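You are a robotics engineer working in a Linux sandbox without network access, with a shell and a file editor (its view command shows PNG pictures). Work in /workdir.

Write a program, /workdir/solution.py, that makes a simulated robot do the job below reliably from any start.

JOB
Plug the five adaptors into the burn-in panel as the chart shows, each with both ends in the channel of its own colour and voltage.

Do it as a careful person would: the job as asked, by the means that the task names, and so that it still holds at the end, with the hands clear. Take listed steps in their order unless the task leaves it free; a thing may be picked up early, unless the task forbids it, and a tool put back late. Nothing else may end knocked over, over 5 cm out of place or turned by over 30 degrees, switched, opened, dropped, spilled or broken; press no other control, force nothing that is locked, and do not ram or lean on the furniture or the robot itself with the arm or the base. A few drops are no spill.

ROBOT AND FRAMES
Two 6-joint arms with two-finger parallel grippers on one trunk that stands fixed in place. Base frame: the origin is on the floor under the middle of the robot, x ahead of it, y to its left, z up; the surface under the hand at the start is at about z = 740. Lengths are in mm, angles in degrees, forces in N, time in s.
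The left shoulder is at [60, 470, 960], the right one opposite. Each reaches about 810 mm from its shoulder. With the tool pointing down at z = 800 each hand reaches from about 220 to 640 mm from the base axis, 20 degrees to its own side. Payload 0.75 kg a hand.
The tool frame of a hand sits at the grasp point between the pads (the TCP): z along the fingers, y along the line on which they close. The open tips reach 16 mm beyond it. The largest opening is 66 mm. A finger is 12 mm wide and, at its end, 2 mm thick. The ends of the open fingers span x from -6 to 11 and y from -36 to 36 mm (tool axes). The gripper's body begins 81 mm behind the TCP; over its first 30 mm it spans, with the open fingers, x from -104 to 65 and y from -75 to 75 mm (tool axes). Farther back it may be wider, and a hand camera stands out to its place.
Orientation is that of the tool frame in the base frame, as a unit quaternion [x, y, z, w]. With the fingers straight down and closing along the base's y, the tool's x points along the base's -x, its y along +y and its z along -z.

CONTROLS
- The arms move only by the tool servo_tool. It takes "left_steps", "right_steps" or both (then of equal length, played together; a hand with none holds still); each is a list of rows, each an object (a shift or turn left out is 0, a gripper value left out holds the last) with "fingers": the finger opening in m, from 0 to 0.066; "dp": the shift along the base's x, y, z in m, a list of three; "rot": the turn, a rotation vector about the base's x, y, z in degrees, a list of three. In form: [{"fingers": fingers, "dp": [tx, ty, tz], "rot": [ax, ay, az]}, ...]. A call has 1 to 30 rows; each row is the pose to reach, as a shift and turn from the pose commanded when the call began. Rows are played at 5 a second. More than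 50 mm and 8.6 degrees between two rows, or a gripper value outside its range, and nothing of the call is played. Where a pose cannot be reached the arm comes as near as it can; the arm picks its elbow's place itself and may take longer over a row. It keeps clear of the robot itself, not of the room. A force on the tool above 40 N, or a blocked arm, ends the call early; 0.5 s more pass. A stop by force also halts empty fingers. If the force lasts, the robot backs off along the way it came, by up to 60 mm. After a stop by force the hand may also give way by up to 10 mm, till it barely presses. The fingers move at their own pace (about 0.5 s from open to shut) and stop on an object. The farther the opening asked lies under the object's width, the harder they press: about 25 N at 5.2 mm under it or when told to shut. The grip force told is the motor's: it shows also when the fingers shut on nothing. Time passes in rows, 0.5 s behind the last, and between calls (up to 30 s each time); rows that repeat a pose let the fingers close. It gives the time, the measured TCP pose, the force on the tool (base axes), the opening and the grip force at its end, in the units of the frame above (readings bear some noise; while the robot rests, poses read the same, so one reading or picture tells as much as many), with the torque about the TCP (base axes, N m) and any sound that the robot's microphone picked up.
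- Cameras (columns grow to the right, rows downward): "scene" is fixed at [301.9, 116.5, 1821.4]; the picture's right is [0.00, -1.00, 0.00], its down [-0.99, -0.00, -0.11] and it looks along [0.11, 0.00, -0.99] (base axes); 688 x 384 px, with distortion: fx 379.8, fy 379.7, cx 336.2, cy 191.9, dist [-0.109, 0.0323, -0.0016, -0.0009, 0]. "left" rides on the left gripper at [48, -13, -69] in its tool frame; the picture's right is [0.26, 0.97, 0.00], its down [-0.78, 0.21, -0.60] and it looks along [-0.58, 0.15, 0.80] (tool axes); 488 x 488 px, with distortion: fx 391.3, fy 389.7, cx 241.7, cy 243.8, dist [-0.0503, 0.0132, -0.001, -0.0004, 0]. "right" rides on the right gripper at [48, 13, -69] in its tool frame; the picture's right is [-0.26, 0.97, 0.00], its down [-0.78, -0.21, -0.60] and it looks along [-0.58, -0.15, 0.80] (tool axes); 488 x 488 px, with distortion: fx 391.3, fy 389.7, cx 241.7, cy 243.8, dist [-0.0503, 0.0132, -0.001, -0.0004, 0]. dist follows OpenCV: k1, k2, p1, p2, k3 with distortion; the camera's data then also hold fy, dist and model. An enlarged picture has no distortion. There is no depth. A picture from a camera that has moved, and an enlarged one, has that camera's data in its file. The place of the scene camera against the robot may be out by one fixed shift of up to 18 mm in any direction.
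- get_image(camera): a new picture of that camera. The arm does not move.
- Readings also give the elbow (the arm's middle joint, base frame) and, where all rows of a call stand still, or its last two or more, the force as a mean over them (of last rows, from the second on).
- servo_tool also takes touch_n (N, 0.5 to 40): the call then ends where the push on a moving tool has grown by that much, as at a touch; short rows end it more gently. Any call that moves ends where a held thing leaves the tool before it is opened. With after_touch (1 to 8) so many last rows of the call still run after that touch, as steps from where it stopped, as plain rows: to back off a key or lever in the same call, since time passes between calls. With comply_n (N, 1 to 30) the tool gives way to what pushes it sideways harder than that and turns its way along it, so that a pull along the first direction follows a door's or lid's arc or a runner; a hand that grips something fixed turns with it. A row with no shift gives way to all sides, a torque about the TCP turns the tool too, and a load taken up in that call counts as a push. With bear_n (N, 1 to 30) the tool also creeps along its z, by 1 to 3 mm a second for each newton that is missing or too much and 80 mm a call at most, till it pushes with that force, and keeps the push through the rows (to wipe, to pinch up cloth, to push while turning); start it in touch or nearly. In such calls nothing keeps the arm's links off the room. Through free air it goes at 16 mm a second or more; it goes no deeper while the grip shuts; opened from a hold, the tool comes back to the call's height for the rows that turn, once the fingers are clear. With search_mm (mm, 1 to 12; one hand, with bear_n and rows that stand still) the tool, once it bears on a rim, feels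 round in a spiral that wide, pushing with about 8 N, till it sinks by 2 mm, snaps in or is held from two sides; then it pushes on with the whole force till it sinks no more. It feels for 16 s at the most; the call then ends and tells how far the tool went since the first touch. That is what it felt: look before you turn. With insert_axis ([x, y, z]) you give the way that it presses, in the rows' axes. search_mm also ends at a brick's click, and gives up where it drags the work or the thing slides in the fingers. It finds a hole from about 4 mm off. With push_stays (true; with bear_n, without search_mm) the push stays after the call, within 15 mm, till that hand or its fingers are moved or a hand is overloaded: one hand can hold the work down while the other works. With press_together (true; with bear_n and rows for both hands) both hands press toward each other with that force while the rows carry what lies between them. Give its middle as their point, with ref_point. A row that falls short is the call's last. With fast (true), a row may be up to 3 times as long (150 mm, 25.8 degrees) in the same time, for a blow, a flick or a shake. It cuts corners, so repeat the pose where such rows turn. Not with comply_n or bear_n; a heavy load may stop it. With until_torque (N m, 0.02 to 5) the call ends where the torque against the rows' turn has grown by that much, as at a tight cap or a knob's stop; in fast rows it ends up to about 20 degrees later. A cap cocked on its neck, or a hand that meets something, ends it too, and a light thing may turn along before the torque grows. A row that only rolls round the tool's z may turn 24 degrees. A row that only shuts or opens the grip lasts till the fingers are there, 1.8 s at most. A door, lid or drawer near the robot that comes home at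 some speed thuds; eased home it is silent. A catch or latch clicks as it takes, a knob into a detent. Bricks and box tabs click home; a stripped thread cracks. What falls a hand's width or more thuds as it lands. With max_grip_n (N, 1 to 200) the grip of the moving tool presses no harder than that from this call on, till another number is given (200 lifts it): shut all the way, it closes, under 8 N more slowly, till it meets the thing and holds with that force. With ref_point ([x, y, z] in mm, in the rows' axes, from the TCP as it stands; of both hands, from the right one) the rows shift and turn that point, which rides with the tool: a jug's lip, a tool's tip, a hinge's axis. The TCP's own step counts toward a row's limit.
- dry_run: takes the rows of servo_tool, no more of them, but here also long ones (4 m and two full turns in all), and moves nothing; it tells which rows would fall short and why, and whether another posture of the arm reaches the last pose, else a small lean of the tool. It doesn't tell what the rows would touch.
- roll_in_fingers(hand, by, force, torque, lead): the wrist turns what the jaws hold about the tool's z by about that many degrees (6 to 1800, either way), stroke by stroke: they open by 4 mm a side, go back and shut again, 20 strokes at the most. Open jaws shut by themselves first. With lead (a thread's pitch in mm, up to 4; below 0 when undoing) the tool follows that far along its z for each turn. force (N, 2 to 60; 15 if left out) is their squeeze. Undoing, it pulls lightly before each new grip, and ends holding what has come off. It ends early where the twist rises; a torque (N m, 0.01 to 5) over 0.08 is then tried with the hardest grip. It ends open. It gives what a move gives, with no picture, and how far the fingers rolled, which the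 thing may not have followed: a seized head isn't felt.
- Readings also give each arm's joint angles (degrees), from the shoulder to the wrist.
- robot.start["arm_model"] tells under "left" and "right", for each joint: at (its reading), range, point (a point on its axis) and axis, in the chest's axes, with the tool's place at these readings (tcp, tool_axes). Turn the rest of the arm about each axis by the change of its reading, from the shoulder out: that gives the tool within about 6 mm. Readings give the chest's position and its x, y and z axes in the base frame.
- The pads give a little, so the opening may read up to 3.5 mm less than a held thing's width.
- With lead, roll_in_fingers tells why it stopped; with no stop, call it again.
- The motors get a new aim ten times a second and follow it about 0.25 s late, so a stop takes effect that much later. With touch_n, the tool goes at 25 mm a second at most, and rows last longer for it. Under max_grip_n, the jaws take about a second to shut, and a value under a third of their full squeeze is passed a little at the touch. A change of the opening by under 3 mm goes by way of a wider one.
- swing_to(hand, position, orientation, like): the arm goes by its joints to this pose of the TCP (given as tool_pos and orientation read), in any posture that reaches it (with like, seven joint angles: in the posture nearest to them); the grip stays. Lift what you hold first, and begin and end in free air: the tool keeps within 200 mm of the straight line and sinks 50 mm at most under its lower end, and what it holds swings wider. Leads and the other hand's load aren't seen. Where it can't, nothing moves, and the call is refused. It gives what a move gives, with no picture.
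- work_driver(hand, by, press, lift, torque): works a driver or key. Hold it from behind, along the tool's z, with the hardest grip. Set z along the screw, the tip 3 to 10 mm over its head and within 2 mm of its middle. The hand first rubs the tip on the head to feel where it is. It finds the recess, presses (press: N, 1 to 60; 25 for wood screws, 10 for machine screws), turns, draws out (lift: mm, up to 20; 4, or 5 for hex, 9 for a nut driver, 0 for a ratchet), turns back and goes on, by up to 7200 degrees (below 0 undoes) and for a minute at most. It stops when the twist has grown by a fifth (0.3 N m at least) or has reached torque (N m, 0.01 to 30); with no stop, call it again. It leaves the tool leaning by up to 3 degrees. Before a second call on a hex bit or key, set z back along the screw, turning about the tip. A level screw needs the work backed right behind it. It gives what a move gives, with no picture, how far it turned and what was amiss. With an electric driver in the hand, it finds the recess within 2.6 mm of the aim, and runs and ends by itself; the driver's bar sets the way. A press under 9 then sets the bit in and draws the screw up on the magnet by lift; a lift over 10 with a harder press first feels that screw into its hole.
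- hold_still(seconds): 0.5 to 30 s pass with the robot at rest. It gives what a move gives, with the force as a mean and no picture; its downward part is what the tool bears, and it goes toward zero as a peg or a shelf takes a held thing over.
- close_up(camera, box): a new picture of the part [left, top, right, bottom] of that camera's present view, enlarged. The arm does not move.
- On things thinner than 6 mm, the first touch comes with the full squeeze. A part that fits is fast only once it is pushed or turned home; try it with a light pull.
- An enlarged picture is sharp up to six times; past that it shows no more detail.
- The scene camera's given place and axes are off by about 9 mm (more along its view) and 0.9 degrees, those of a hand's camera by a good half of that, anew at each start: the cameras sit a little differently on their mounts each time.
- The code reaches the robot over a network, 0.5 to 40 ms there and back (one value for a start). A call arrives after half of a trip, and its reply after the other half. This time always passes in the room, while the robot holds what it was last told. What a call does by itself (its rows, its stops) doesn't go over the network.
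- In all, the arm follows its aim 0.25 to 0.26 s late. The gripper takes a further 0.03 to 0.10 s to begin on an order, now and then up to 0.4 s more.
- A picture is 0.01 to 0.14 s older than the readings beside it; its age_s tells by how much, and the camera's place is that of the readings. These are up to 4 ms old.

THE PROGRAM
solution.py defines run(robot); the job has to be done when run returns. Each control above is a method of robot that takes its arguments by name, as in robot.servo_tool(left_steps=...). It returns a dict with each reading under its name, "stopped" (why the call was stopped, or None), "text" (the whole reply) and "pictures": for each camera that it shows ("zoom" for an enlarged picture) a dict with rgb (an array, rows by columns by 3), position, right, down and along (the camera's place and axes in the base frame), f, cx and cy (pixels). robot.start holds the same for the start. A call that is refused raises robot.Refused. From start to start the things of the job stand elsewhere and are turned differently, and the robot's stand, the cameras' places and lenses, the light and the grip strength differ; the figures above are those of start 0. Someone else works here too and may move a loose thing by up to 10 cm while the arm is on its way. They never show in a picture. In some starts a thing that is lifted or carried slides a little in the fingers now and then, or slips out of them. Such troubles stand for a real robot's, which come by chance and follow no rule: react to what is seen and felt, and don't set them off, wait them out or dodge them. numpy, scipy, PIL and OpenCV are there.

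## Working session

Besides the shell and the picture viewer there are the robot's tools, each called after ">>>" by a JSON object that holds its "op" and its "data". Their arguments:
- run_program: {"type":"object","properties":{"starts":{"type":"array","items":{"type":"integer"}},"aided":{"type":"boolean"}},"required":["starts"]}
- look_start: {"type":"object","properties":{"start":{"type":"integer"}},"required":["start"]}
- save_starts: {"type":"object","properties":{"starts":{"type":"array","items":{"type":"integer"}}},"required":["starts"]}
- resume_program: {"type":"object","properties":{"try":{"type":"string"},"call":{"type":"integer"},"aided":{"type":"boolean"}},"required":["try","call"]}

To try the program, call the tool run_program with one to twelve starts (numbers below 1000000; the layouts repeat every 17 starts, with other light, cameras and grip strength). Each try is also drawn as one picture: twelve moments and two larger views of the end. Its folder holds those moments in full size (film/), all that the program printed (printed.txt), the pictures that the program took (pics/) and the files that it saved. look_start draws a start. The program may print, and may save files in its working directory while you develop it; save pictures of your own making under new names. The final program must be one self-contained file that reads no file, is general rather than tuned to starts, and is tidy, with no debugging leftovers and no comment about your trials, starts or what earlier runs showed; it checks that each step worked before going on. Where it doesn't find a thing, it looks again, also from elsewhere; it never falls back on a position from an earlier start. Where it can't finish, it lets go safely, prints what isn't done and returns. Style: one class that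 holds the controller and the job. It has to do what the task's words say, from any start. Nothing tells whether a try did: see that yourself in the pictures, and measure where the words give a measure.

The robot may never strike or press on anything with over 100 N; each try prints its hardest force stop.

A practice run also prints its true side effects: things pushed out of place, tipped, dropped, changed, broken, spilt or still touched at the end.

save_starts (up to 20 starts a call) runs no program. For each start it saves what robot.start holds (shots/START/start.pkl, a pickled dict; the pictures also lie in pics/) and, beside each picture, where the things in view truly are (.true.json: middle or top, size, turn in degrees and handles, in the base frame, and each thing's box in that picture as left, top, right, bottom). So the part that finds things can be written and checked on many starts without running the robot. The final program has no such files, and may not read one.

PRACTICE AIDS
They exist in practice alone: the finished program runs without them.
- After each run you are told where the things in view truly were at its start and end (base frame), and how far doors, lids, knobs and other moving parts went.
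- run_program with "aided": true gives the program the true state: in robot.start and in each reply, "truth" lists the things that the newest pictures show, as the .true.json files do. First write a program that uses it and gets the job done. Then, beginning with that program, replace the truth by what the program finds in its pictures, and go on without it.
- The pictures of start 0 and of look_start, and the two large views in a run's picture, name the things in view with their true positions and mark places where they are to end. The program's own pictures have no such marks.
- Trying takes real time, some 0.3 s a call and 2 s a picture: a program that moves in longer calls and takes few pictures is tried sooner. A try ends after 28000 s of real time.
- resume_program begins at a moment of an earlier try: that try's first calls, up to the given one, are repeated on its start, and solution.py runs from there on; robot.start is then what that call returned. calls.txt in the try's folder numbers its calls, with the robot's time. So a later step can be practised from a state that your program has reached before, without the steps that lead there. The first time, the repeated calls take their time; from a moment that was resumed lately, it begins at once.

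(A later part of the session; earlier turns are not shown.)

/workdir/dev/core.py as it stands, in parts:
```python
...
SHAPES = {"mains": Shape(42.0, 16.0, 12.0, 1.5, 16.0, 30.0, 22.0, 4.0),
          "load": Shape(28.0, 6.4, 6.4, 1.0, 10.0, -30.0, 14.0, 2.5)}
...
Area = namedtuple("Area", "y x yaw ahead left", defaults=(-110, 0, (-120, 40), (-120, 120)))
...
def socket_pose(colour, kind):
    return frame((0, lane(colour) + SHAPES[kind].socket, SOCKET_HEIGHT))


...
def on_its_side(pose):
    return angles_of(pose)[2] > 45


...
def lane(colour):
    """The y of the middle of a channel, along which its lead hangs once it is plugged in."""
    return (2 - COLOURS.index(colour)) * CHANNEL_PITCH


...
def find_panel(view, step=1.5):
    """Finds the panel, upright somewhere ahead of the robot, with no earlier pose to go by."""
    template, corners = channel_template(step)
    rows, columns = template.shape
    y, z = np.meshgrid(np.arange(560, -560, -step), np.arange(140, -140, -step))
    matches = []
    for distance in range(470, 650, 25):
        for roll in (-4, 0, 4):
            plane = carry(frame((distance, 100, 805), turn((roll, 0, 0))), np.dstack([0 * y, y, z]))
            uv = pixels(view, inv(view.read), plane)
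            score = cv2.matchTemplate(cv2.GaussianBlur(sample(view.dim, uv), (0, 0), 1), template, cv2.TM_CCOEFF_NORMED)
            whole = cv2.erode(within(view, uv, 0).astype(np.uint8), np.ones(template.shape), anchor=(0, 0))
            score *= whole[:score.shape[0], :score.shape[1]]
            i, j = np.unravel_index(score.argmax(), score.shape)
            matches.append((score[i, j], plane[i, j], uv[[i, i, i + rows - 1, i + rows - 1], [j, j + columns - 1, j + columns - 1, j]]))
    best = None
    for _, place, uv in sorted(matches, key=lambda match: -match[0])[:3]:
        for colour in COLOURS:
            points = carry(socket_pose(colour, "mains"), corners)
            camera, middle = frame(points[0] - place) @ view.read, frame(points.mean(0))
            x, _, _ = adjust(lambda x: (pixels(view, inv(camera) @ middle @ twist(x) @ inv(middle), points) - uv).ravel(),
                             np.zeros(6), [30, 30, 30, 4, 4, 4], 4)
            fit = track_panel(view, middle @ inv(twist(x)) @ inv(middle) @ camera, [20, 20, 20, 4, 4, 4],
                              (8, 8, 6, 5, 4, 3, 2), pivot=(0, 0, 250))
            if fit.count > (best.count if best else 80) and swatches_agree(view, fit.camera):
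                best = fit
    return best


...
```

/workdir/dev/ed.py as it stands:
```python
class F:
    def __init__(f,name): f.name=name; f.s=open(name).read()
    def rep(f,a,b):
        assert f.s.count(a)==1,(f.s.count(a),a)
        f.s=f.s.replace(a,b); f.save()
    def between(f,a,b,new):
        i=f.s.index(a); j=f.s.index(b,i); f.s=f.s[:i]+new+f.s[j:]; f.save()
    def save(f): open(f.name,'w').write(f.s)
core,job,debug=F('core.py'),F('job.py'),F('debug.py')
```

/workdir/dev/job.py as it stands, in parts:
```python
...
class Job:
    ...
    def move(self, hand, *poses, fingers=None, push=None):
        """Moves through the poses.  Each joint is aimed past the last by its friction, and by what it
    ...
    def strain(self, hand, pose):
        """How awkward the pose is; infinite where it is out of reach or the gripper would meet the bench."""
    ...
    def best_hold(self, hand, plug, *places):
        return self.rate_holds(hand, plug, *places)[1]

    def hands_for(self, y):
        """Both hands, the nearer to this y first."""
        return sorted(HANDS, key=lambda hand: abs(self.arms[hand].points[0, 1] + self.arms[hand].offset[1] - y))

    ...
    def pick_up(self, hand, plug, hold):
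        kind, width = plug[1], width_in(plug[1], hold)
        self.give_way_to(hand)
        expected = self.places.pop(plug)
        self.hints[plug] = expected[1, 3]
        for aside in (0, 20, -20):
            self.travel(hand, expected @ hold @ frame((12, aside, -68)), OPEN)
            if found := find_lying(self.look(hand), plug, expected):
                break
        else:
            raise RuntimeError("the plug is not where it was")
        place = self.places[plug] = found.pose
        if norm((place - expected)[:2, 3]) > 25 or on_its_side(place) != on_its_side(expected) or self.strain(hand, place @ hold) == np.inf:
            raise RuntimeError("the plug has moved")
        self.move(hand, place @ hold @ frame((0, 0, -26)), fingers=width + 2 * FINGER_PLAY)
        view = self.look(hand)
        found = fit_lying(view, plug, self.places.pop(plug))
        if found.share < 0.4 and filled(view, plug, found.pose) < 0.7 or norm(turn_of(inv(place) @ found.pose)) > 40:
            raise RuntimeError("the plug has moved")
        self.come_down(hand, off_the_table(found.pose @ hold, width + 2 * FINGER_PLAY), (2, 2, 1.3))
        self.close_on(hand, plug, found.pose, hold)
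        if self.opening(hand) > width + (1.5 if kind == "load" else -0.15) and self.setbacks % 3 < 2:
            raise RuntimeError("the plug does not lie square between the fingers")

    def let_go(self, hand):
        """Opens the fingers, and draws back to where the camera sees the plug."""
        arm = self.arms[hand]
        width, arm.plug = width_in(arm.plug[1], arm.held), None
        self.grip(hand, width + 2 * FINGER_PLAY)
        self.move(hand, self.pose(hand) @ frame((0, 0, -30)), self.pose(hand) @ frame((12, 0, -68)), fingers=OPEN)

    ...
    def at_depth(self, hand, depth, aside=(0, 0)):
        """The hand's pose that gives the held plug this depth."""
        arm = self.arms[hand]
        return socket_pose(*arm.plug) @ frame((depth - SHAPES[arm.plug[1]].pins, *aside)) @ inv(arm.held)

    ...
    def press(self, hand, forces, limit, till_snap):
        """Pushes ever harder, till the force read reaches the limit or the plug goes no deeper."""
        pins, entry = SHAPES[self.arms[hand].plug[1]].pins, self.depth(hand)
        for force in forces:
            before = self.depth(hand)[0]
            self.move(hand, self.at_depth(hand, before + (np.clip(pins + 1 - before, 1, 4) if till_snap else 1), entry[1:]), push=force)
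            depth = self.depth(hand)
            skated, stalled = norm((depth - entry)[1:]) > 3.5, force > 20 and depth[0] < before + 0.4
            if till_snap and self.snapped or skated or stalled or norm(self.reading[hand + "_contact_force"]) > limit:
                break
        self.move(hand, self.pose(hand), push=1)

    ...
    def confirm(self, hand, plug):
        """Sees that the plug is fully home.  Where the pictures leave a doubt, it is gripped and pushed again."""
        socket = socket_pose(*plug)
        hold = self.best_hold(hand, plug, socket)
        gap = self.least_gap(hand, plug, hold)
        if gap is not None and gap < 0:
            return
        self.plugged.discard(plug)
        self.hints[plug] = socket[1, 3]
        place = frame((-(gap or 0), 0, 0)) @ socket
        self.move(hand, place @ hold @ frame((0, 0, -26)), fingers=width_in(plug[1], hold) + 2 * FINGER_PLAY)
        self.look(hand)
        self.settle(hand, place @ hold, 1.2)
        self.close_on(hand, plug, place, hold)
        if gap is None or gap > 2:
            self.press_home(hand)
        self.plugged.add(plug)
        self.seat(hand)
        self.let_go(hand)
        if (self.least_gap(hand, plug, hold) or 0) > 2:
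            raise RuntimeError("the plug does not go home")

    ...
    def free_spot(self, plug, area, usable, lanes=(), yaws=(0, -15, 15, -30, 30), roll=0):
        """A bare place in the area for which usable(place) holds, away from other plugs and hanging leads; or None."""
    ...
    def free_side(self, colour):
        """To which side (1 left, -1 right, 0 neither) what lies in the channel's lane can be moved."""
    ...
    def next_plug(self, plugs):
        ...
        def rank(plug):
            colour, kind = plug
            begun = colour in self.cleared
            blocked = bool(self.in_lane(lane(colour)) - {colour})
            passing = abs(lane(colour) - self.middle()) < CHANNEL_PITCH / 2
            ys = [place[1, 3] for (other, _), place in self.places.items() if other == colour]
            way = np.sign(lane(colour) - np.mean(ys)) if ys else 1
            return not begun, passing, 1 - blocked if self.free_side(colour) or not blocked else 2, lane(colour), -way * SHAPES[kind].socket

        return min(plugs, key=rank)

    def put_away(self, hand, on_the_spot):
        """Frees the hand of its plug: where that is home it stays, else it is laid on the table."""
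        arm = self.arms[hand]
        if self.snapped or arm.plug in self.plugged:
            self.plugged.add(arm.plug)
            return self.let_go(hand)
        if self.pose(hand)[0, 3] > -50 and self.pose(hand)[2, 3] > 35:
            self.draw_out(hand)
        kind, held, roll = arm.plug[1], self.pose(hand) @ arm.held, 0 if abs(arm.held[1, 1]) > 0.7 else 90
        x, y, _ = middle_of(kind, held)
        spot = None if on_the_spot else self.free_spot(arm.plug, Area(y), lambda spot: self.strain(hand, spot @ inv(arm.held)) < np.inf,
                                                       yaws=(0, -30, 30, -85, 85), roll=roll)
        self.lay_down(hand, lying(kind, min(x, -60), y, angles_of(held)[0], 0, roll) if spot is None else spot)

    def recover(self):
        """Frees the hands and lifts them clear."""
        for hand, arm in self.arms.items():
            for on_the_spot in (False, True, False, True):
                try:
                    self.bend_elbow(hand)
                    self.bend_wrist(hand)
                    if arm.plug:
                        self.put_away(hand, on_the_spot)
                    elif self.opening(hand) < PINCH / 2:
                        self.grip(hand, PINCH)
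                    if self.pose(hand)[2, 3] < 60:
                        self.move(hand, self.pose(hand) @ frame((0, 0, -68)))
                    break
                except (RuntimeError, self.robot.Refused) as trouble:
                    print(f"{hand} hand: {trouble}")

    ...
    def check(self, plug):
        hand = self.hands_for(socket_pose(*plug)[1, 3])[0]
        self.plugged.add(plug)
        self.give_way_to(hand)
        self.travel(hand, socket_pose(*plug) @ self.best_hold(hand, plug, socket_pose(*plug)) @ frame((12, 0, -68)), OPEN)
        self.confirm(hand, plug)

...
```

View /workdir/runs/040_start2081/film.png

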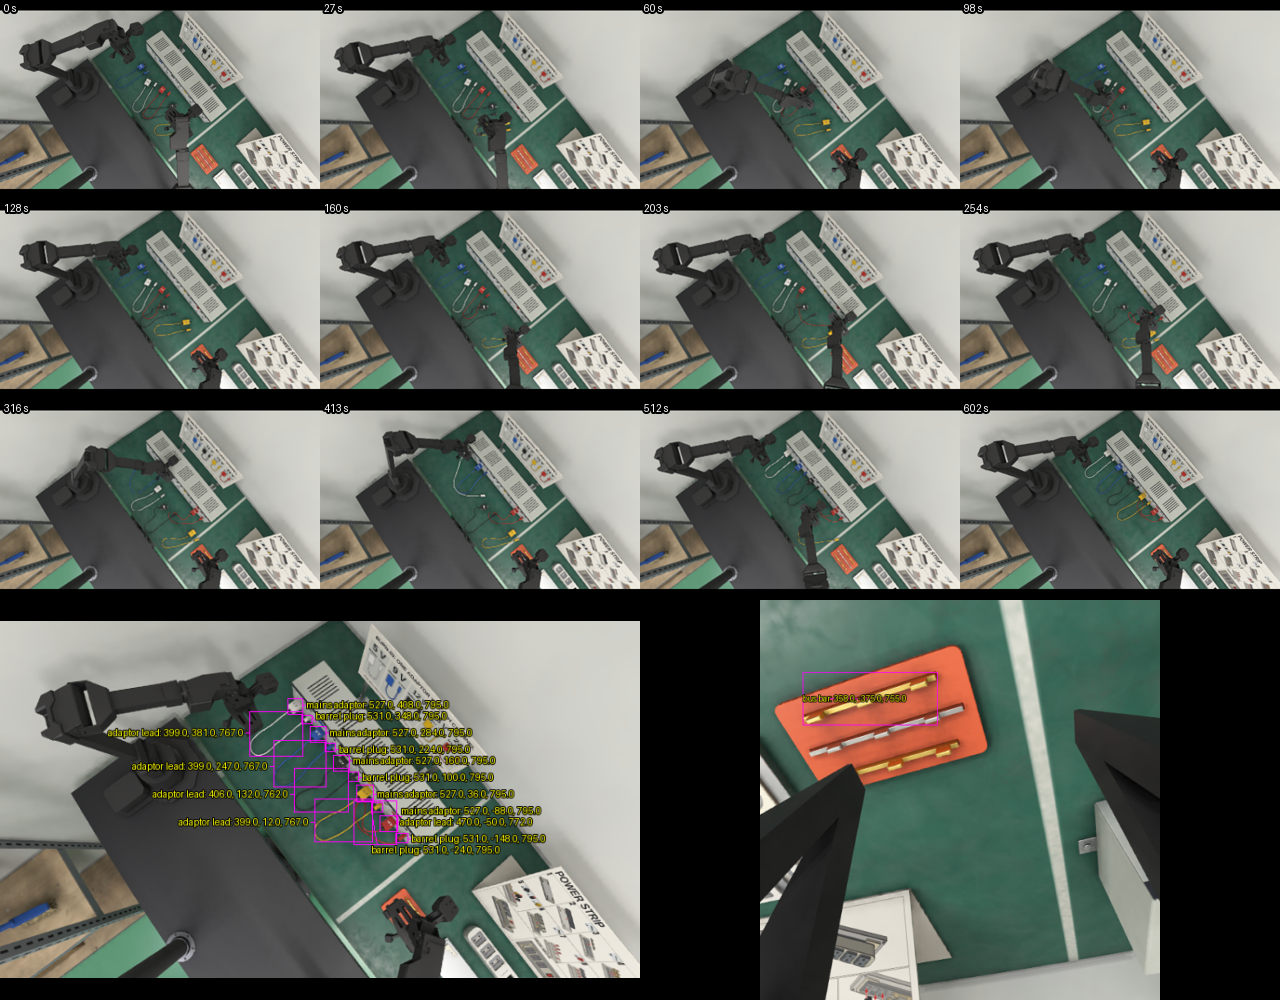

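View /workdir/runs/040_start2042/film.png

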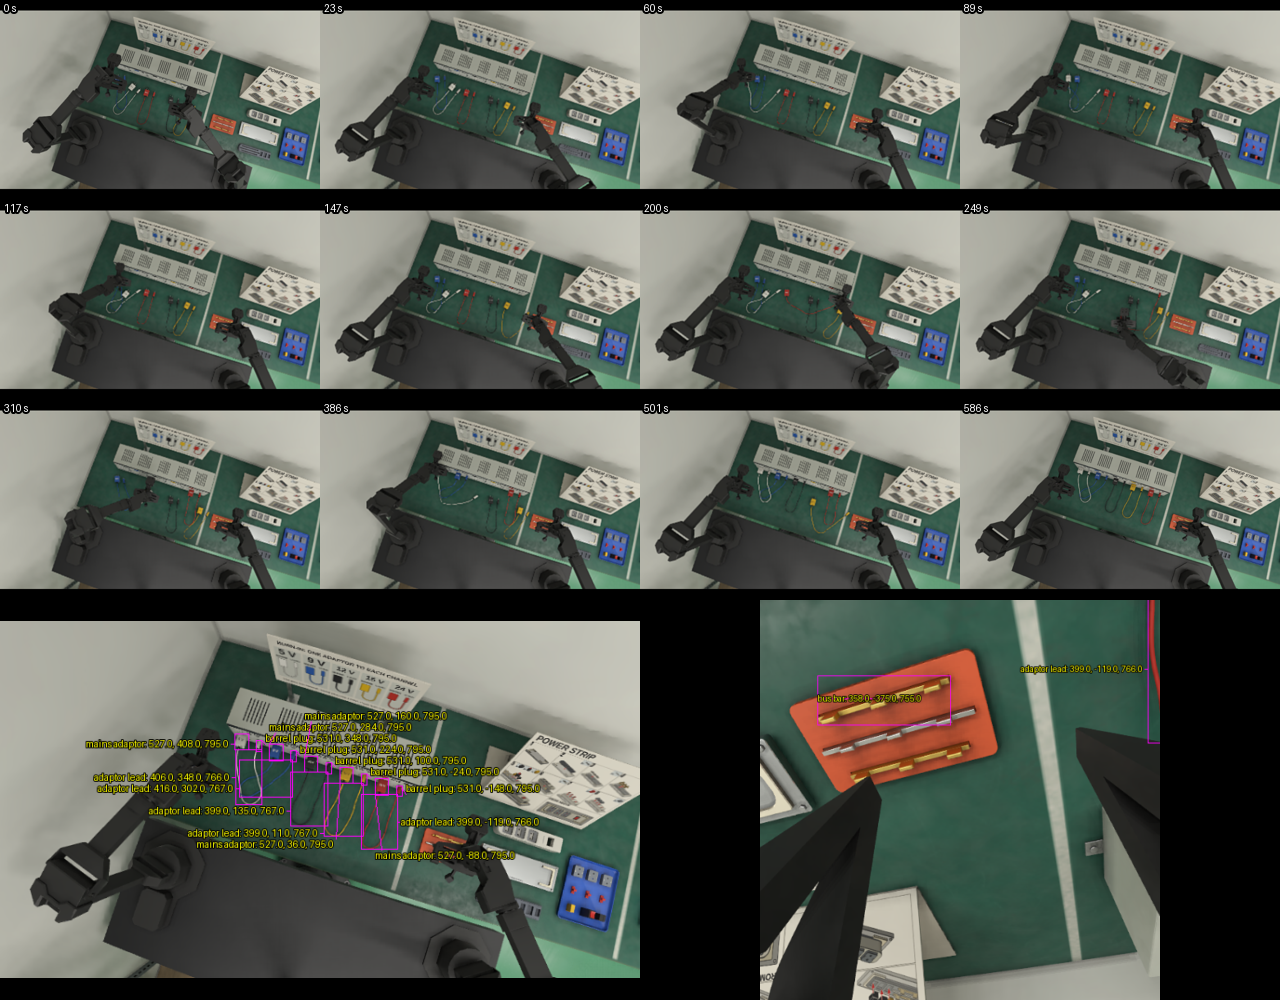

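```bash
cd /workdir/dev; cat > e51.py <<'EOF'
from ed import *
job.rep('''    def hands_for(self, y):''','''    def socket_hold(self, hand, plug):
        if (hold := self.best_hold(hand, plug, socket_pose(*plug))) is None:
            raise RuntimeError("the socket is out of reach")
        return hold

    def hands_for(self, y):''')
job.rep('''        socket = socket_pose(*plug)
        hold = self.best_hold(hand, plug, socket)
        gap = self.least_gap''','''        socket, hold = socket_pose(*plug), self.socket_hold(hand, plug)
        gap = self.least_gap''')
job.rep('''socket_pose(*plug) @ self.best_hold(hand, plug, socket_pose(*plug)) @ frame''','''socket_pose(*plug) @ self.socket_hold(hand, plug) @ frame''')
job.rep('''    def put_away(self, hand, on_the_spot):
        """Frees the hand of its plug: where that is home it stays, else it is laid on the table."""
        arm = self.arms[hand]
        if self.snapped or arm.plug in self.plugged:
            self.plugged.add(arm.plug)
            return self.let_go(hand)
''','''    def put_away(self, hand, way):
        """Frees the hand of its plug.  One that is home stays there.  Else it is laid "aside" on a bare place,
        or straight "down", or let go "here" on whatever has kept it from coming down."""
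        arm = self.arms[hand]
        if self.snapped:
            self.plugged.add(arm.plug)
        if arm.plug in self.plugged or way == "here":
            return self.let_go(hand)
''')
job.rep('''        spot = None if on_the_spot else self.free_spot(arm.plug, Area(y), lambda spot: self.strain(hand, spot @ inv(arm.held)) < np.inf,
                                                       yaws=(0, -30, 30, -85, 85), roll=roll)
''','''        spot = None if way == "down" else self.free_spot(arm.plug, Area(y), lambda spot: self.strain(hand, spot @ inv(arm.held)) < np.inf,
                                                         yaws=(0, -30, 30, -85, 85), roll=roll)
''')
job.rep('''            for on_the_spot in (False, True, False, True):''','''            for way in ("aside", "down", "aside", "down", "here"):''')
job.rep('''self.put_away(hand, on_the_spot)''','''self.put_away(hand, way)''')
EOF
python e51.py; diff job.py job_v12.py; cat core.py job.py > ../solution.py; python lint.py; awk '{ if (length>135) print FILENAME": "FNR": "length }' ../solution.py; wc ../solution.py; grep -n -i -E 'open\(|pickle|truth|debug|trial|start [0-9]|todo|import os' ../solution.py; grep -n '^class ' ../solution.py; python -c "
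used=set(range(63))|set(range(1000,1080))|set(range(2000,2041))|{2042,2047,2048,2064,2081,2098,2115}
print([(s,s%17) for s in range(3001,3018) if s not in used])"
```

```text
213,217d212
<     def socket_hold(self, hand, plug):
<         if (hold := self.best_hold(hand, plug, socket_pose(*plug))) is None:
<             raise RuntimeError("the socket is out of reach")
<         return hold
< 
480c475,476
<         socket, hold = socket_pose(*plug), self.socket_hold(hand, plug)
---
>         socket = socket_pose(*plug)
>         hold = self.best_hold(hand, plug, socket)
727,729c723,724
<     def put_away(self, hand, way):
<         """Frees the hand of its plug.  One that is home stays there.  Else it is laid "aside" on a bare place,
<         or straight "down", or let go "here" on whatever has kept it from coming down."""
---
>     def put_away(self, hand, on_the_spot):
>         """Frees the hand of its plug: where that is home it stays, else it is laid on the table."""
731c726
<         if self.snapped:
---
>         if self.snapped or arm.plug in self.plugged:
733d727
<         if arm.plug in self.plugged or way == "here":
739,740c733,734
<         spot = None if way == "down" else self.free_spot(arm.plug, Area(y), lambda spot: self.strain(hand, spot @ inv(arm.held)) < np.inf,
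<                                                          yaws=(0, -30, 30, -85, 85), roll=roll)
---
>         spot = None if on_the_spot else self.free_spot(arm.plug, Area(y), lambda spot: self.strain(hand, spot @ inv(arm.held)) < np.inf,
>                                                        yaws=(0, -30, 30, -85, 85), roll=roll)
746c740
<             for way in ("aside", "down", "aside", "down", "here"):
---
>             for on_the_spot in (False, True, False, True):
751c745
<                         self.put_away(hand, way)
---
>                         self.put_away(hand, on_the_spot)
782c776
<         self.travel(hand, socket_pose(*plug) @ self.socket_hold(hand, plug) @ frame((12, 0, -68)), OPEN)
---
>         self.travel(hand, socket_pose(*plug) @ self.best_hold(hand, plug, socket_pose(*plug)) @ frame((12, 0, -68)), OPEN)
undefined set()
no attr set()
unused {'_', '__init__'}
../solution.py: 463: 136
../solution.py: 1097: 140
../solution.py: 1159: 136
../solution.py: 1463: 140
../solution.py: 1479: 138
 1570 10379 83561 ../solution.py
745:class Job:
[(3001, 9), (3002, 10), (3003, 11), (3004, 12), (3005, 13), (3006, 14), (3007, 15), (3008, 16), (3009, 0), (3010, 1), (3011, 2), (3012, 3), (3013, 4), (3014, 5), (3015, 6), (3016, 7), (3017, 8)]
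```

```bash
cd /workdir/dev; cat > e52.py <<'EOF'
from ed import *
core.rep('''            matches.append((score[i, j], plane[i, j], uv[[i, i, i + rows - 1, i + rows - 1], [j, j + columns - 1, j + columns - 1, j]]))
''','''            bottom, right = i + rows - 1, j + columns - 1
            matches.append((score[i, j], plane[i, j], uv[[i, i, bottom, bottom], [j, right, right, j]]))
''')
job.rep('''        if norm((place - expected)[:2, 3]) > 25 or on_its_side(place) != on_its_side(expected) or self.strain(hand, place @ hold) == np.inf:
''','''        moved = norm((place - expected)[:2, 3]) > 25 or on_its_side(place) != on_its_side(expected)
        if moved or self.strain(hand, place @ hold) == np.inf:
''')
job.rep('''            self.move(hand, self.at_depth(hand, before + (np.clip(pins + 1 - before, 1, 4) if till_snap else 1), entry[1:]), push=force)
''','''            stride = np.clip(pins + 1 - before, 1, 4) if till_snap else 1
            self.move(hand, self.at_depth(hand, before + stride, entry[1:]), push=force)
''')
job.rep('''            return not begun, passing, 1 - blocked if self.free_side(colour) or not blocked else 2, lane(colour), -way * SHAPES[kind].socket
''','''            room = 1 - blocked if self.free_side(colour) or not blocked else 2
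            return not begun, passing, room, lane(colour), -way * SHAPES[kind].socket
''')
job.rep('''        spot = None if way == "down" else self.free_spot(arm.plug, Area(y), lambda spot: self.strain(hand, spot @ inv(arm.held)) < np.inf,
                                                         yaws=(0, -30, 30, -85, 85), roll=roll)
''','''        spot = None
        if way == "aside":
            spot = self.free_spot(arm.plug, Area(y), lambda spot: self.strain(hand, spot @ inv(arm.held)) < np.inf,
                                  yaws=(0, -30, 30, -85, 85), roll=roll)
''')
EOF
python e52.py; cp core.py core_v13.py; cp job.py job_v13.py; cat core.py job.py > ../solution.py; python lint.py; python -m py_compile ../solution.py && echo ok; grep -n -E 'bottom|stride|room' ../solution.py; md5sum ../solution.py
```

```text
undefined set()
no attr set()
unused {'__init__', '_'}
ok
463:            bottom, right = i + rows - 1, j + columns - 1
464:            matches.append((score[i, j], plane[i, j], uv[[i, i, bottom, bottom], [j, right, right, j]]))
1161:            stride = np.clip(pins + 1 - before, 1, 4) if till_snap else 1
1162:            self.move(hand, self.at_depth(hand, before + stride, entry[1:]), push=force)
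1242:    # ------------------------------------------------------------ making room
1457:        """An adaptor that is begun is finished first.  Lanes that have to be cleared go while there is room;
1466:            room = 1 - blocked if self.free_side(colour) or not blocked else 2
1467:            return not begun, passing, room, lane(colour), -way * SHAPES[kind].socket
a0fb38914265577ee4d5129de2a891ec  ../solution.py
```

>>> {"op": "run_program", "data": {"starts": [3001,3002,3003,3004,3005,3006,3007,3008,3009,3010,3011,3012]}}

```text
start 3001: the program ran to its end; ended at 562 s after 515 calls; force stops 0; side effects: none; picture: runs/041_start3001/film.png
truly, at the start (base frame, mm): adaptor lead middle [320.0, 254.0, 744.0]; mains adaptor middle [451.0, 283.0, 752.0], turned -89.0 degrees; barrel plug middle [456.0, 232.0, 746.0], turned -90.0 degrees; adaptor lead middle [339.0, 391.0, 743.0]; mains adaptor middle [473.0, 390.0, 752.0], turned -102.0 degrees; barrel plug middle [466.0, 338.0, 746.0], turned -102.0 degrees; adaptor lead middle [331.0, 68.0, 743.0]; mains adaptor middle [463.0, 38.0, 752.0], turned -115.0 degrees; barrel plug middle [444.0, -11.0, 746.0], turned -115.0 degrees; adaptor lead middle [286.0, -176.0, 743.0]; mains adaptor middle [390.0, -91.0, 752.0], turned -62.0 degrees; barrel plug middle [418.0, -135.0, 746.0], turned -62.0 degrees; adaptor lead middle [367.0, 204.0, 744.0]; mains adaptor middle [494.0, 162.0, 752.0], turned -118.0 degrees; barrel plug middle [473.0, 114.0, 746.0], turned -120.0 degrees
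truly, at the end (base frame, mm): adaptor lead middle [399.0, 381.0, 766.0]; mains adaptor middle [527.0, 408.0, 795.0], turned -90.0 degrees; barrel plug middle [531.0, 348.0, 795.0], turned -90.0 degrees; adaptor lead middle [399.0, 248.0, 767.0]; mains adaptor middle [527.0, 284.0, 795.0], turned -89.0 degrees; barrel plug middle [531.0, 224.0, 795.0], turned -89.0 degrees; adaptor lead middle [399.0, 137.0, 767.0]; mains adaptor middle [527.0, 160.0, 795.0], turned -90.0 degrees; barrel plug middle [531.0, 100.0, 795.0], turned -89.0 degrees; adaptor lead middle [399.0, 9.0, 768.0]; mains adaptor middle [527.0, 36.0, 795.0], turned -89.0 degrees; barrel plug middle [530.0, -24.0, 795.0], turned -91.0 degrees; adaptor lead middle [401.0, -106.0, 765.0]; mains adaptor middle [527.0, -88.0, 795.0], turned -90.0 degrees; barrel plug middle [531.0, -148.0, 795.0], turned -90.0 degrees; bus bar middle [358.0, -375.0, 755.0], turned -90.0 degrees
All five adaptors are plugged in.

start 3002: the program ran to its end; ended at 542 s after 485 calls; force stops 0; side effects: none; picture: runs/041_start3002/film.png
truly, at the start (base frame, mm): adaptor lead middle [347.0, 198.0, 743.0]; mains adaptor middle [453.0, 268.0, 752.0], turned -55.0 degrees; barrel plug middle [485.0, 228.0, 746.0], turned -55.0 degrees; adaptor lead middle [325.0, 383.0, 743.0]; mains adaptor middle [444.0, 446.0, 752.0], turned -74.0 degrees; barrel plug middle [462.0, 397.0, 746.0], turned -74.0 degrees; adaptor lead middle [307.0, -37.0, 743.0]; mains adaptor middle [424.0, 30.0, 752.0], turned -72.0 degrees; barrel plug middle [444.0, -19.0, 746.0], turned -72.0 degrees; adaptor lead middle [346.0, -211.0, 743.0]; mains adaptor middle [455.0, -150.0, 752.0], turned -58.0 degrees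; barrel plug middle [486.0, -192.0, 746.0], turned -58.0 degrees; adaptor lead middle [302.0, 115.0, 743.0]; mains adaptor middle [429.0, 161.0, 752.0], turned -81.0 degrees; barrel plug middle [440.0, 110.0, 746.0], turned -81.0 degrees
truly, at the end (base frame, mm): adaptor lead middle [403.0, 401.0, 767.0]; mains adaptor middle [527.0, 408.0, 795.0], turned -90.0 degrees; barrel plug middle [531.0, 348.0, 795.0], turned -90.0 degrees; adaptor lead middle [399.0, 253.0, 767.0]; mains adaptor middle [527.0, 284.0, 795.0], turned -90.0 degrees; barrel plug middle [531.0, 224.0, 795.0], turned -89.0 degrees; adaptor lead middle [399.0, 139.0, 767.0]; mains adaptor middle [527.0, 160.0, 795.0], turned -89.0 degrees; barrel plug middle [531.0, 100.0, 795.0], turned -90.0 degrees; adaptor lead middle [403.0, 30.0, 766.0]; mains adaptor middle [527.0, 36.0, 795.0], turned -90.0 degrees; barrel plug middle [531.0, -24.0, 795.0], turned -91.0 degrees; adaptor lead middle [399.0, -124.0, 766.0]; mains adaptor middle [527.0, -88.0, 795.0], turned -91.0 degrees; barrel plug middle [531.0, -148.0, 795.0], turned -90.0 degrees; bus bar middle [358.0, -375.0, 755.0], turned -90.0 degrees
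red load: the plug slipped out of the fingers
All five adaptors are plugged in.

start 3003: the program ran to its end; ended at 508 s after 461 calls; force stops 0; side effects: none; picture: runs/041_start3003/film.png
truly, at the start (base frame, mm): adaptor lead middle [292.0, 213.0, 744.0]; mains adaptor middle [421.0, 248.0, 752.0], turned -84.0 degrees; barrel plug middle [430.0, 197.0, 746.0], turned -88.0 degrees; adaptor lead middle [276.0, 379.0, 743.0]; mains adaptor middle [406.0, 414.0, 752.0], turned -86.0 degrees; barrel plug middle [413.0, 363.0, 746.0], turned -86.0 degrees; adaptor lead middle [316.0, 52.0, 743.0]; mains adaptor middle [440.0, -2.0, 752.0], turned -125.0 degrees; barrel plug middle [414.0, -46.0, 746.0], turned -125.0 degrees; adaptor lead middle [344.0, -99.0, 743.0]; mains adaptor middle [478.0, -111.0, 752.0], turned -106.0 degrees; barrel plug middle [467.0, -162.0, 746.0], turned -107.0 degrees; adaptor lead middle [330.0, 176.0, 743.0]; mains adaptor middle [460.0, 138.0, 752.0], turned -118.0 degrees; barrel plug middle [439.0, 91.0, 746.0], turned -118.0 degrees; bus bar middle [358.0, -375.0, 755.0], turned -90.0 degrees
truly, at the end (base frame, mm): adaptor lead middle [399.0, 382.0, 767.0]; mains adaptor middle [527.0, 408.0, 795.0], turned -90.0 degrees; barrel plug middle [531.0, 348.0, 795.0], turned -90.0 degrees; adaptor lead middle [399.0, 261.0, 767.0]; mains adaptor middle [527.0, 283.0, 795.0], turned -89.0 degrees; barrel plug middle [531.0, 224.0, 795.0], turned -90.0 degrees; adaptor lead middle [399.0, 137.0, 767.0]; mains adaptor middle [527.0, 160.0, 795.0], turned -89.0 degrees; barrel plug middle [531.0, 100.0, 795.0], turned -89.0 degrees; adaptor lead middle [399.0, 8.0, 767.0]; mains adaptor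 middle [527.0, 36.0, 795.0], turned -90.0 degrees; barrel plug middle [531.0, -24.0, 795.0], turned -90.0 degrees; adaptor lead middle [399.0, -122.0, 765.0]; mains adaptor middle [527.0, -88.0, 795.0], turned -91.0 degrees; barrel plug middle [530.0, -148.0, 795.0], turned -92.0 degrees; bus bar middle [358.0, -375.0, 755.0], turned -90.0 degrees
All five adaptors are plugged in.

start 3004: the program ran to its end; ended at 532 s after 495 calls; force stops 0; side effects: none; picture: runs/041_start3004/film.png
truly, at the start (base frame, mm): adaptor lead middle [311.0, 210.0, 743.0]; mains adaptor middle [441.0, 245.0, 752.0], turned -87.0 degrees; barrel plug middle [448.0, 194.0, 746.0], turned -87.0 degrees; adaptor lead middle [320.0, 359.0, 743.0]; mains adaptor middle [450.0, 393.0, 752.0], turned -87.0 degrees; barrel plug middle [457.0, 342.0, 746.0], turned -87.0 degrees; adaptor lead middle [287.0, -36.0, 743.0]; mains adaptor middle [409.0, 23.0, 752.0], turned -76.0 degrees; barrel plug middle [425.0, -26.0, 746.0], turned -76.0 degrees; adaptor lead middle [346.0, -142.0, 743.0]; mains adaptor middle [474.0, -100.0, 752.0], turned -83.0 degrees; barrel plug middle [483.0, -151.0, 746.0], turned -83.0 degrees; adaptor lead middle [315.0, 91.0, 743.0]; mains adaptor middle [442.0, 137.0, 752.0], turned -82.0 degrees; barrel plug middle [453.0, 86.0, 746.0], turned -82.0 degrees; bus bar middle [358.0, -375.0, 755.0], turned -90.0 degrees
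truly, at the end (base frame, mm): adaptor lead middle [399.0, 383.0, 767.0]; mains adaptor middle [527.0, 408.0, 795.0], turned -90.0 degrees; barrel plug middle [531.0, 348.0, 795.0], turned -90.0 degrees; adaptor lead middle [399.0, 260.0, 767.0]; mains adaptor middle [527.0, 284.0, 795.0], turned -90.0 degrees; barrel plug middle [531.0, 224.0, 795.0], turned -90.0 degrees; adaptor lead middle [399.0, 137.0, 767.0]; mains adaptor middle [527.0, 160.0, 795.0], turned -89.0 degrees; barrel plug middle [531.0, 100.0, 795.0], turned -90.0 degrees; adaptor lead middle [399.0, 9.0, 768.0]; mains adaptor middle [527.0, 36.0, 795.0], turned -89.0 degrees; barrel plug middle [530.0, -24.0, 796.0], turned -91.0 degrees; adaptor lead middle [399.0, -114.0, 767.0]; mains adaptor middle [527.0, -88.0, 795.0], turned -90.0 degrees; barrel plug middle [531.0, -148.0, 795.0], turned -91.0 degrees; bus bar middle [358.0, -375.0, 755.0], turned -90.0 degrees
All five adaptors are plugged in.

start 3005: the program ran to its end; ended at 528 s after 495 calls; force stops 0; side effects: none; picture: runs/041_start3005/film.png
truly, at the start (base frame, mm): adaptor lead middle [289.0, 189.0, 744.0]; mains adaptor middle [399.0, 264.0, 752.0], turned -62.0 degrees; barrel plug middle [421.0, 226.0, 746.0], turned -64.0 degrees; adaptor lead middle [319.0, 325.0, 743.0]; mains adaptor middle [418.0, 416.0, 752.0], turned -59.0 degrees; barrel plug middle [448.0, 373.0, 746.0], turned -59.0 degrees; adaptor lead middle [301.0, -11.0, 745.0]; mains adaptor middle [444.0, 30.0, 752.0], turned -94.0 degrees; barrel plug middle [413.0, 6.0, 746.0], turned -65.0 degrees; adaptor lead middle [365.0, -213.0, 743.0]; mains adaptor middle [461.0, -118.0, 752.0], turned -57.0 degrees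; barrel plug middle [492.0, -160.0, 746.0], turned -57.0 degrees; adaptor lead middle [338.0, 169.0, 744.0]; mains adaptor middle [473.0, 170.0, 752.0], turned -101.0 degrees; barrel plug middle [467.0, 118.0, 746.0], turned -101.0 degrees
truly, at the end (base frame, mm): adaptor lead middle [399.0, 381.0, 767.0]; mains adaptor middle [527.0, 408.0, 795.0], turned -90.0 degrees; barrel plug middle [531.0, 348.0, 795.0], turned -90.0 degrees; adaptor lead middle [399.0, 246.0, 767.0]; mains adaptor middle [527.0, 284.0, 795.0], turned -90.0 degrees; barrel plug middle [531.0, 224.0, 795.0], turned -89.0 degrees; adaptor lead middle [399.0, 133.0, 767.0]; mains adaptor middle [527.0, 160.0, 795.0], turned -89.0 degrees; barrel plug middle [531.0, 100.0, 795.0], turned -90.0 degrees; adaptor lead middle [399.0, 10.0, 767.0]; mains adaptor middle [527.0, 36.0, 795.0], turned -90.0 degrees; barrel plug middle [531.0, -24.0, 795.0], turned -91.0 degrees; adaptor lead middle [400.0, -130.0, 766.0]; mains adaptor middle [527.0, -88.0, 795.0], turned -91.0 degrees; barrel plug middle [531.0, -148.0, 795.0], turned -90.0 degrees; bus bar middle [358.0, -375.0, 755.0], turned -90.0 degrees
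All five adaptors are plugged in.

start 3006: the program ran to its end; ended at 547 s after 520 calls; force stops 0; side effects: none; picture: runs/041_start3006/film.png
truly, at the start (base frame, mm): adaptor lead middle [317.0, 301.0, 743.0]; mains adaptor middle [447.0, 267.0, 752.0], turned -116.0 degrees; barrel plug middle [427.0, 219.0, 746.0], turned -116.0 degrees; adaptor lead middle [325.0, 442.0, 743.0]; mains adaptor middle [459.0, 425.0, 752.0], turned -109.0 degrees; barrel plug middle [446.0, 375.0, 746.0], turned -109.0 degrees; adaptor lead middle [275.0, 25.0, 743.0]; mains adaptor middle [408.0, 46.0, 752.0], turned -93.0 degrees; barrel plug middle [410.0, -6.0, 746.0], turned -93.0 degrees; adaptor lead middle [343.0, -111.0, 743.0]; mains adaptor middle [474.0, -78.0, 752.0], turned -87.0 degrees; barrel plug middle [480.0, -130.0, 746.0], turned -87.0 degrees; adaptor lead middle [300.0, 141.0, 743.0]; mains adaptor middle [435.0, 146.0, 752.0], turned -99.0 degrees; barrel plug middle [430.0, 95.0, 746.0], turned -99.0 degrees; bus bar middle [358.0, -375.0, 755.0], turned -90.0 degrees
truly, at the end (base frame, mm): adaptor lead middle [399.0, 384.0, 767.0]; mains adaptor middle [527.0, 408.0, 795.0], turned -90.0 degrees; barrel plug middle [531.0, 348.0, 795.0], turned -90.0 degrees; adaptor lead middle [399.0, 251.0, 766.0]; mains adaptor middle [527.0, 284.0, 795.0], turned -90.0 degrees; barrel plug middle [531.0, 224.0, 795.0], turned -90.0 degrees; adaptor lead middle [399.0, 136.0, 767.0]; mains adaptor middle [527.0, 160.0, 795.0], turned -90.0 degrees; barrel plug middle [531.0, 100.0, 795.0], turned -90.0 degrees; adaptor lead middle [399.0, 11.0, 767.0]; mains adaptor middle [527.0, 36.0, 795.0], turned -90.0 degrees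; barrel plug middle [530.0, -24.0, 795.0], turned -91.0 degrees; adaptor lead middle [400.0, -120.0, 767.0]; mains adaptor middle [527.0, -88.0, 795.0], turned -90.0 degrees; barrel plug middle [531.0, -148.0, 795.0], turned -90.0 degrees; bus bar middle [358.0, -375.0, 755.0], turned -90.0 degrees
All five adaptors are plugged in.

start 3007: the program ran to its end; ended at 647 s after 558 calls; force stops 0; side effects: none; picture: runs/041_start3007/film.png
truly, at the start (base frame, mm): adaptor lead middle [358.0, 270.0, 743.0]; mains adaptor middle [489.0, 303.0, 752.0], turned -87.0 degrees; barrel plug middle [495.0, 251.0, 746.0], turned -88.0 degrees; adaptor lead middle [366.0, 445.0, 743.0]; mains adaptor middle [494.0, 406.0, 752.0], turned -118.0 degrees; barrel plug middle [473.0, 359.0, 746.0], turned -118.0 degrees; adaptor lead middle [345.0, -56.0, 744.0]; mains adaptor middle [434.0, 45.0, 752.0], turned -53.0 degrees; barrel plug middle [468.0, 6.0, 746.0], turned -53.0 degrees; adaptor lead middle [308.0, -110.0, 743.0]; mains adaptor middle [442.0, -110.0, 752.0], turned -100.0 degrees; barrel plug middle [436.0, -162.0, 746.0], turned -100.0 degrees; adaptor lead middle [341.0, 152.0, 743.0]; mains adaptor middle [469.0, 195.0, 752.0], turned -83.0 degrees; barrel plug middle [479.0, 144.0, 746.0], turned -83.0 degrees
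truly, at the end (base frame, mm): adaptor lead middle [399.0, 382.0, 767.0]; mains adaptor middle [527.0, 408.0, 795.0], turned -90.0 degrees; barrel plug middle [531.0, 348.0, 795.0], turned -90.0 degrees; adaptor lead middle [399.0, 254.0, 766.0]; mains adaptor middle [527.0, 284.0, 795.0], turned -89.0 degrees; barrel plug middle [531.0, 224.0, 795.0], turned -90.0 degrees; adaptor lead middle [400.0, 139.0, 767.0]; mains adaptor middle [527.0, 160.0, 795.0], turned -90.0 degrees; barrel plug middle [531.0, 100.0, 795.0], turned -89.0 degrees; adaptor lead middle [412.0, 13.0, 765.0]; mains adaptor middle [527.0, 36.0, 795.0], turned -91.0 degrees; barrel plug middle [531.0, -24.0, 795.0], turned -89.0 degrees; adaptor lead middle [399.0, -112.0, 766.0]; mains adaptor middle [527.0, -88.0, 795.0], turned -91.0 degrees; barrel plug middle [531.0, -148.0, 795.0], turned -92.0 degrees; bus bar middle [358.0, -375.0, 755.0], turned -90.0 degrees
black load: the hand did not get there
All five adaptors are plugged in.

start 3008: the program ran to its end; ended at 633 s after 591 calls; force stops 0; side effects: none; picture: runs/041_start3008/film.png
truly, at the start (base frame, mm): adaptor lead middle [296.0, 289.0, 743.0]; mains adaptor middle [430.0, 309.0, 752.0], turned -93.0 degrees; barrel plug middle [430.0, 257.0, 746.0], turned -93.0 degrees; adaptor lead middle [289.0, 396.0, 743.0]; mains adaptor middle [422.0, 412.0, 752.0], turned -95.0 degrees; barrel plug middle [422.0, 360.0, 746.0], turned -95.0 degrees; adaptor lead middle [312.0, 22.0, 744.0]; mains adaptor middle [448.0, 15.0, 752.0], turned -102.0 degrees; barrel plug middle [437.0, -35.0, 746.0], turned -104.0 degrees; adaptor lead middle [343.0, -113.0, 743.0]; mains adaptor middle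 [473.0, -148.0, 752.0], turned -117.0 degrees; barrel plug middle [453.0, -196.0, 746.0], turned -117.0 degrees; adaptor lead middle [332.0, 77.0, 743.0]; mains adaptor middle [432.0, 167.0, 752.0], turned -60.0 degrees; barrel plug middle [462.0, 124.0, 746.0], turned -60.0 degrees
truly, at the end (base frame, mm): adaptor lead middle [399.0, 382.0, 767.0]; mains adaptor middle [527.0, 408.0, 795.0], turned -90.0 degrees; barrel plug middle [531.0, 348.0, 795.0], turned -90.0 degrees; adaptor lead middle [399.0, 248.0, 767.0]; mains adaptor middle [527.0, 284.0, 795.0], turned -90.0 degrees; barrel plug middle [531.0, 224.0, 795.0], turned -89.0 degrees; adaptor lead middle [399.0, 139.0, 767.0]; mains adaptor middle [527.0, 160.0, 795.0], turned -89.0 degrees; barrel plug middle [531.0, 100.0, 795.0], turned -89.0 degrees; adaptor lead middle [399.0, 10.0, 767.0]; mains adaptor middle [527.0, 36.0, 795.0], turned -90.0 degrees; barrel plug middle [531.0, -24.0, 795.0], turned -91.0 degrees; adaptor lead middle [428.0, -114.0, 763.0]; mains adaptor middle [527.0, -88.0, 795.0], turned -90.0 degrees; barrel plug middle [531.0, -148.0, 795.0], turned -90.0 degrees; bus bar middle [358.0, -375.0, 755.0], turned -90.0 degrees
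black load: the plug did not go in
All five adaptors are plugged in.

start 3009: the program ran to its end; ended at 570 s after 518 calls; force stops 0; side effects: none; picture: runs/041_start3009/film.png
truly, at the start (base frame, mm): adaptor lead middle [330.0, 246.0, 744.0]; mains adaptor middle [463.0, 264.0, 752.0], turned -92.0 degrees; barrel plug middle [464.0, 212.0, 746.0], turned -93.0 degrees; adaptor lead middle [336.0, 315.0, 744.0]; mains adaptor middle [439.0, 401.0, 752.0], turned -59.0 degrees; barrel plug middle [468.0, 357.0, 746.0], turned -65.0 degrees; adaptor lead middle [334.0, 52.0, 743.0]; mains adaptor middle [465.0, 21.0, 752.0], turned -114.0 degrees; barrel plug middle [446.0, -28.0, 746.0], turned -116.0 degrees; adaptor lead middle [290.0, -140.0, 743.0]; mains adaptor middle [411.0, -82.0, 752.0], turned -76.0 degrees; barrel plug middle [427.0, -131.0, 746.0], turned -76.0 degrees; adaptor lead middle [317.0, 123.0, 744.0]; mains adaptor middle [455.0, 137.0, 752.0], turned -92.0 degrees; barrel plug middle [447.0, 86.0, 746.0], turned -97.0 degrees; bus bar middle [358.0, -375.0, 755.0], turned -90.0 degrees
truly, at the end (base frame, mm): adaptor lead middle [400.0, 386.0, 766.0]; mains adaptor middle [527.0, 408.0, 795.0], turned -90.0 degrees; barrel plug middle [531.0, 348.0, 795.0], turned -90.0 degrees; adaptor lead middle [400.0, 251.0, 766.0]; mains adaptor middle [527.0, 284.0, 795.0], turned -90.0 degrees; barrel plug middle [531.0, 224.0, 795.0], turned -90.0 degrees; adaptor lead middle [399.0, 136.0, 767.0]; mains adaptor middle [527.0, 160.0, 795.0], turned -90.0 degrees; barrel plug middle [531.0, 100.0, 795.0], turned -90.0 degrees; adaptor lead middle [399.0, 9.0, 767.0]; mains adaptor middle [527.0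, 36.0, 795.0], turned -90.0 degrees; barrel plug middle [531.0, -24.0, 795.0], turned -91.0 degrees; adaptor lead middle [399.0, -129.0, 766.0]; mains adaptor middle [527.0, -88.0, 795.0], turned -90.0 degrees; barrel plug middle [531.0, -148.0, 795.0], turned -91.0 degrees; bus bar middle [358.0, -375.0, 755.0], turned -90.0 degrees
All five adaptors are plugged in.

start 3010: the program ran to its end; ended at 499 s after 443 calls; force stops 0; side effects: none; picture: runs/041_start3010/film.png
truly, at the start (base frame, mm): adaptor lead middle [360.0, 326.0, 743.0]; mains adaptor middle [487.0, 282.0, 752.0], turned -121.0 degrees; barrel plug middle [463.0, 235.0, 746.0], turned -121.0 degrees; adaptor lead middle [335.0, 433.0, 743.0]; mains adaptor middle [470.0, 429.0, 752.0], turned -103.0 degrees; barrel plug middle [462.0, 378.0, 746.0], turned -103.0 degrees; adaptor lead middle [304.0, -24.0, 743.0]; mains adaptor middle [425.0, 35.0, 752.0], turned -75.0 degrees; barrel plug middle [442.0, -14.0, 746.0], turned -76.0 degrees; adaptor lead middle [294.0, -97.0, 744.0]; mains adaptor middle [428.0, -122.0, 752.0], turned -113.0 degrees; barrel plug middle [410.0, -170.0, 746.0], turned -114.0 degrees; adaptor lead middle [342.0, 116.0, 743.0]; mains adaptor middle [471.0, 154.0, 752.0], turned -86.0 degrees; barrel plug middle [479.0, 102.0, 746.0], turned -86.0 degrees; bus bar middle [358.0, -375.0, 755.0], turned -90.0 degrees
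truly, at the end (base frame, mm): adaptor lead middle [399.0, 382.0, 767.0]; mains adaptor middle [527.0, 408.0, 795.0], turned -90.0 degrees; barrel plug middle [531.0, 348.0, 795.0], turned -90.0 degrees; adaptor lead middle [399.0, 262.0, 767.0]; mains adaptor middle [527.0, 284.0, 795.0], turned -90.0 degrees; barrel plug middle [531.0, 224.0, 795.0], turned -90.0 degrees; adaptor lead middle [399.0, 135.0, 767.0]; mains adaptor middle [527.0, 160.0, 795.0], turned -89.0 degrees; barrel plug middle [531.0, 100.0, 795.0], turned -89.0 degrees; adaptor lead middle [399.0, 10.0, 767.0]; mains adaptor middle [527.0, 36.0, 795.0], turned -90.0 degrees; barrel plug middle [531.0, -24.0, 795.0], turned -90.0 degrees; adaptor lead middle [399.0, -125.0, 767.0]; mains adaptor middle [527.0, -88.0, 795.0], turned -91.0 degrees; barrel plug middle [531.0, -148.0, 795.0], turned -91.0 degrees; bus bar middle [358.0, -375.0, 755.0], turned -90.0 degrees
All five adaptors are plugged in.

start 3011: the program ran to its end; ended at 655 s after 608 calls; force stops 0; side effects: none; picture: runs/041_start3011/film.png
truly, at the start (base frame, mm): adaptor lead middle [315.0, 326.0, 743.0]; mains adaptor middle [448.0, 302.0, 752.0], turned -112.0 degrees; barrel plug middle [432.0, 252.0, 746.0], turned -112.0 degrees; adaptor lead middle [355.0, 354.0, 744.0]; mains adaptor middle [469.0, 426.0, 752.0], turned -70.0 degrees; barrel plug middle [491.0, 379.0, 746.0], turned -69.0 degrees; adaptor lead middle [314.0, -27.0, 743.0]; mains adaptor middle [442.0, 23.0, 752.0], turned -79.0 degrees; barrel plug middle [449.0, -28.0, 746.0], turned -84.0 degrees; adaptor lead middle [310.0, -99.0, 744.0]; mains adaptor middle [444.0, -95.0, 752.0], turned -99.0 degrees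; barrel plug middle [440.0, -147.0, 746.0], turned -100.0 degrees; adaptor lead middle [309.0, 169.0, 743.0]; mains adaptor middle [441.0, 196.0, 752.0], turned -90.0 degrees; barrel plug middle [445.0, 145.0, 746.0], turned -90.0 degrees; earth bar middle [390.0, -375.0, 753.0], turned -90.0 degrees
truly, at the end (base frame, mm): adaptor lead middle [408.0, 346.0, 766.0]; mains adaptor middle [527.0, 408.0, 795.0], turned -90.0 degrees; barrel plug middle [531.0, 348.0, 795.0], turned -90.0 degrees; adaptor lead middle [415.0, 299.0, 767.0]; mains adaptor middle [527.0, 284.0, 795.0], turned -89.0 degrees; barrel plug middle [531.0, 224.0, 795.0], turned -90.0 degrees; adaptor lead middle [399.0, 133.0, 768.0]; mains adaptor middle [527.0, 160.0, 795.0], turned -89.0 degrees; barrel plug middle [531.0, 100.0, 795.0], turned -89.0 degrees; adaptor lead middle [400.0, 16.0, 767.0]; mains adaptor middle [527.0, 36.0, 795.0], turned -89.0 degrees; barrel plug middle [531.0, -24.0, 795.0], turned -90.0 degrees; adaptor lead middle [400.0, -129.0, 766.0]; mains adaptor middle [527.0, -88.0, 795.0], turned -91.0 degrees; barrel plug middle [531.0, -148.0, 795.0], turned -91.0 degrees; bus bar middle [358.0, -375.0, 755.0], turned -90.0 degrees
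blue load: the plug has moved
yellow load: the plug has turned in the fingers
All five adaptors are plugged in.

start 3012: the program ran to its end; ended at 513 s after 476 calls; force stops 0; side effects: none; picture: runs/041_start3012/film.png
truly, at the start (base frame, mm): adaptor lead middle [360.0, 270.0, 743.0]; mains adaptor middle [492.0, 297.0, 752.0], turned -90.0 degrees; barrel plug middle [496.0, 245.0, 746.0], turned -90.0 degrees; adaptor lead middle [324.0, 384.0, 743.0]; mains adaptor middle [453.0, 420.0, 752.0], turned -86.0 degrees; barrel plug middle [461.0, 369.0, 746.0], turned -86.0 degrees; adaptor lead middle [341.0, -20.0, 743.0]; mains adaptor middle [473.0, 6.0, 752.0], turned -90.0 degrees; barrel plug middle [477.0, -46.0, 746.0], turned -90.0 degrees; adaptor lead middle [270.0, -134.0, 743.0]; mains adaptor middle [402.0, -107.0, 752.0], turned -90.0 degrees; barrel plug middle [406.0, -159.0, 746.0], turned -90.0 degrees; adaptor lead middle [336.0, 129.0, 743.0]; mains adaptor middle [471.0, 127.0, 752.0], turned -103.0 degrees; barrel plug middle [463.0, 75.0, 746.0], turned -103.0 degrees; bar holder middle [390.0, -375.0, 744.0], turned -90.0 degrees
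truly, at the end (base frame, mm): adaptor lead middle [399.0, 383.0, 767.0]; mains adaptor middle [527.0, 408.0, 795.0], turned -90.0 degrees; barrel plug middle [531.0, 348.0, 795.0], turned -90.0 degrees; adaptor lead middle [399.0, 254.0, 767.0]; mains adaptor middle [527.0, 284.0, 795.0], turned -90.0 degrees; barrel plug middle [531.0, 224.0, 795.0], turned -89.0 degrees; adaptor lead middle [399.0, 137.0, 767.0]; mains adaptor middle [527.0, 160.0, 795.0], turned -89.0 degrees; barrel plug middle [531.0, 100.0, 795.0], turned -90.0 degrees; adaptor lead middle [399.0, 9.0, 767.0]; mains adaptor middle [527.0, 36.0, 795.0], turned -89.0 degrees; barrel plug middle [531.0, -24.0, 795.0], turned -90.0 degrees; adaptor lead middle [398.0, -119.0, 766.0]; mains adaptor middle [527.0, -88.0, 795.0], turned -91.0 degrees; barrel plug middle [531.0, -148.0, 795.0], turned -90.0 degrees; bus bar middle [358.0, -375.0, 755.0], turned -90.0 degrees
All five adaptors are plugged in.
```

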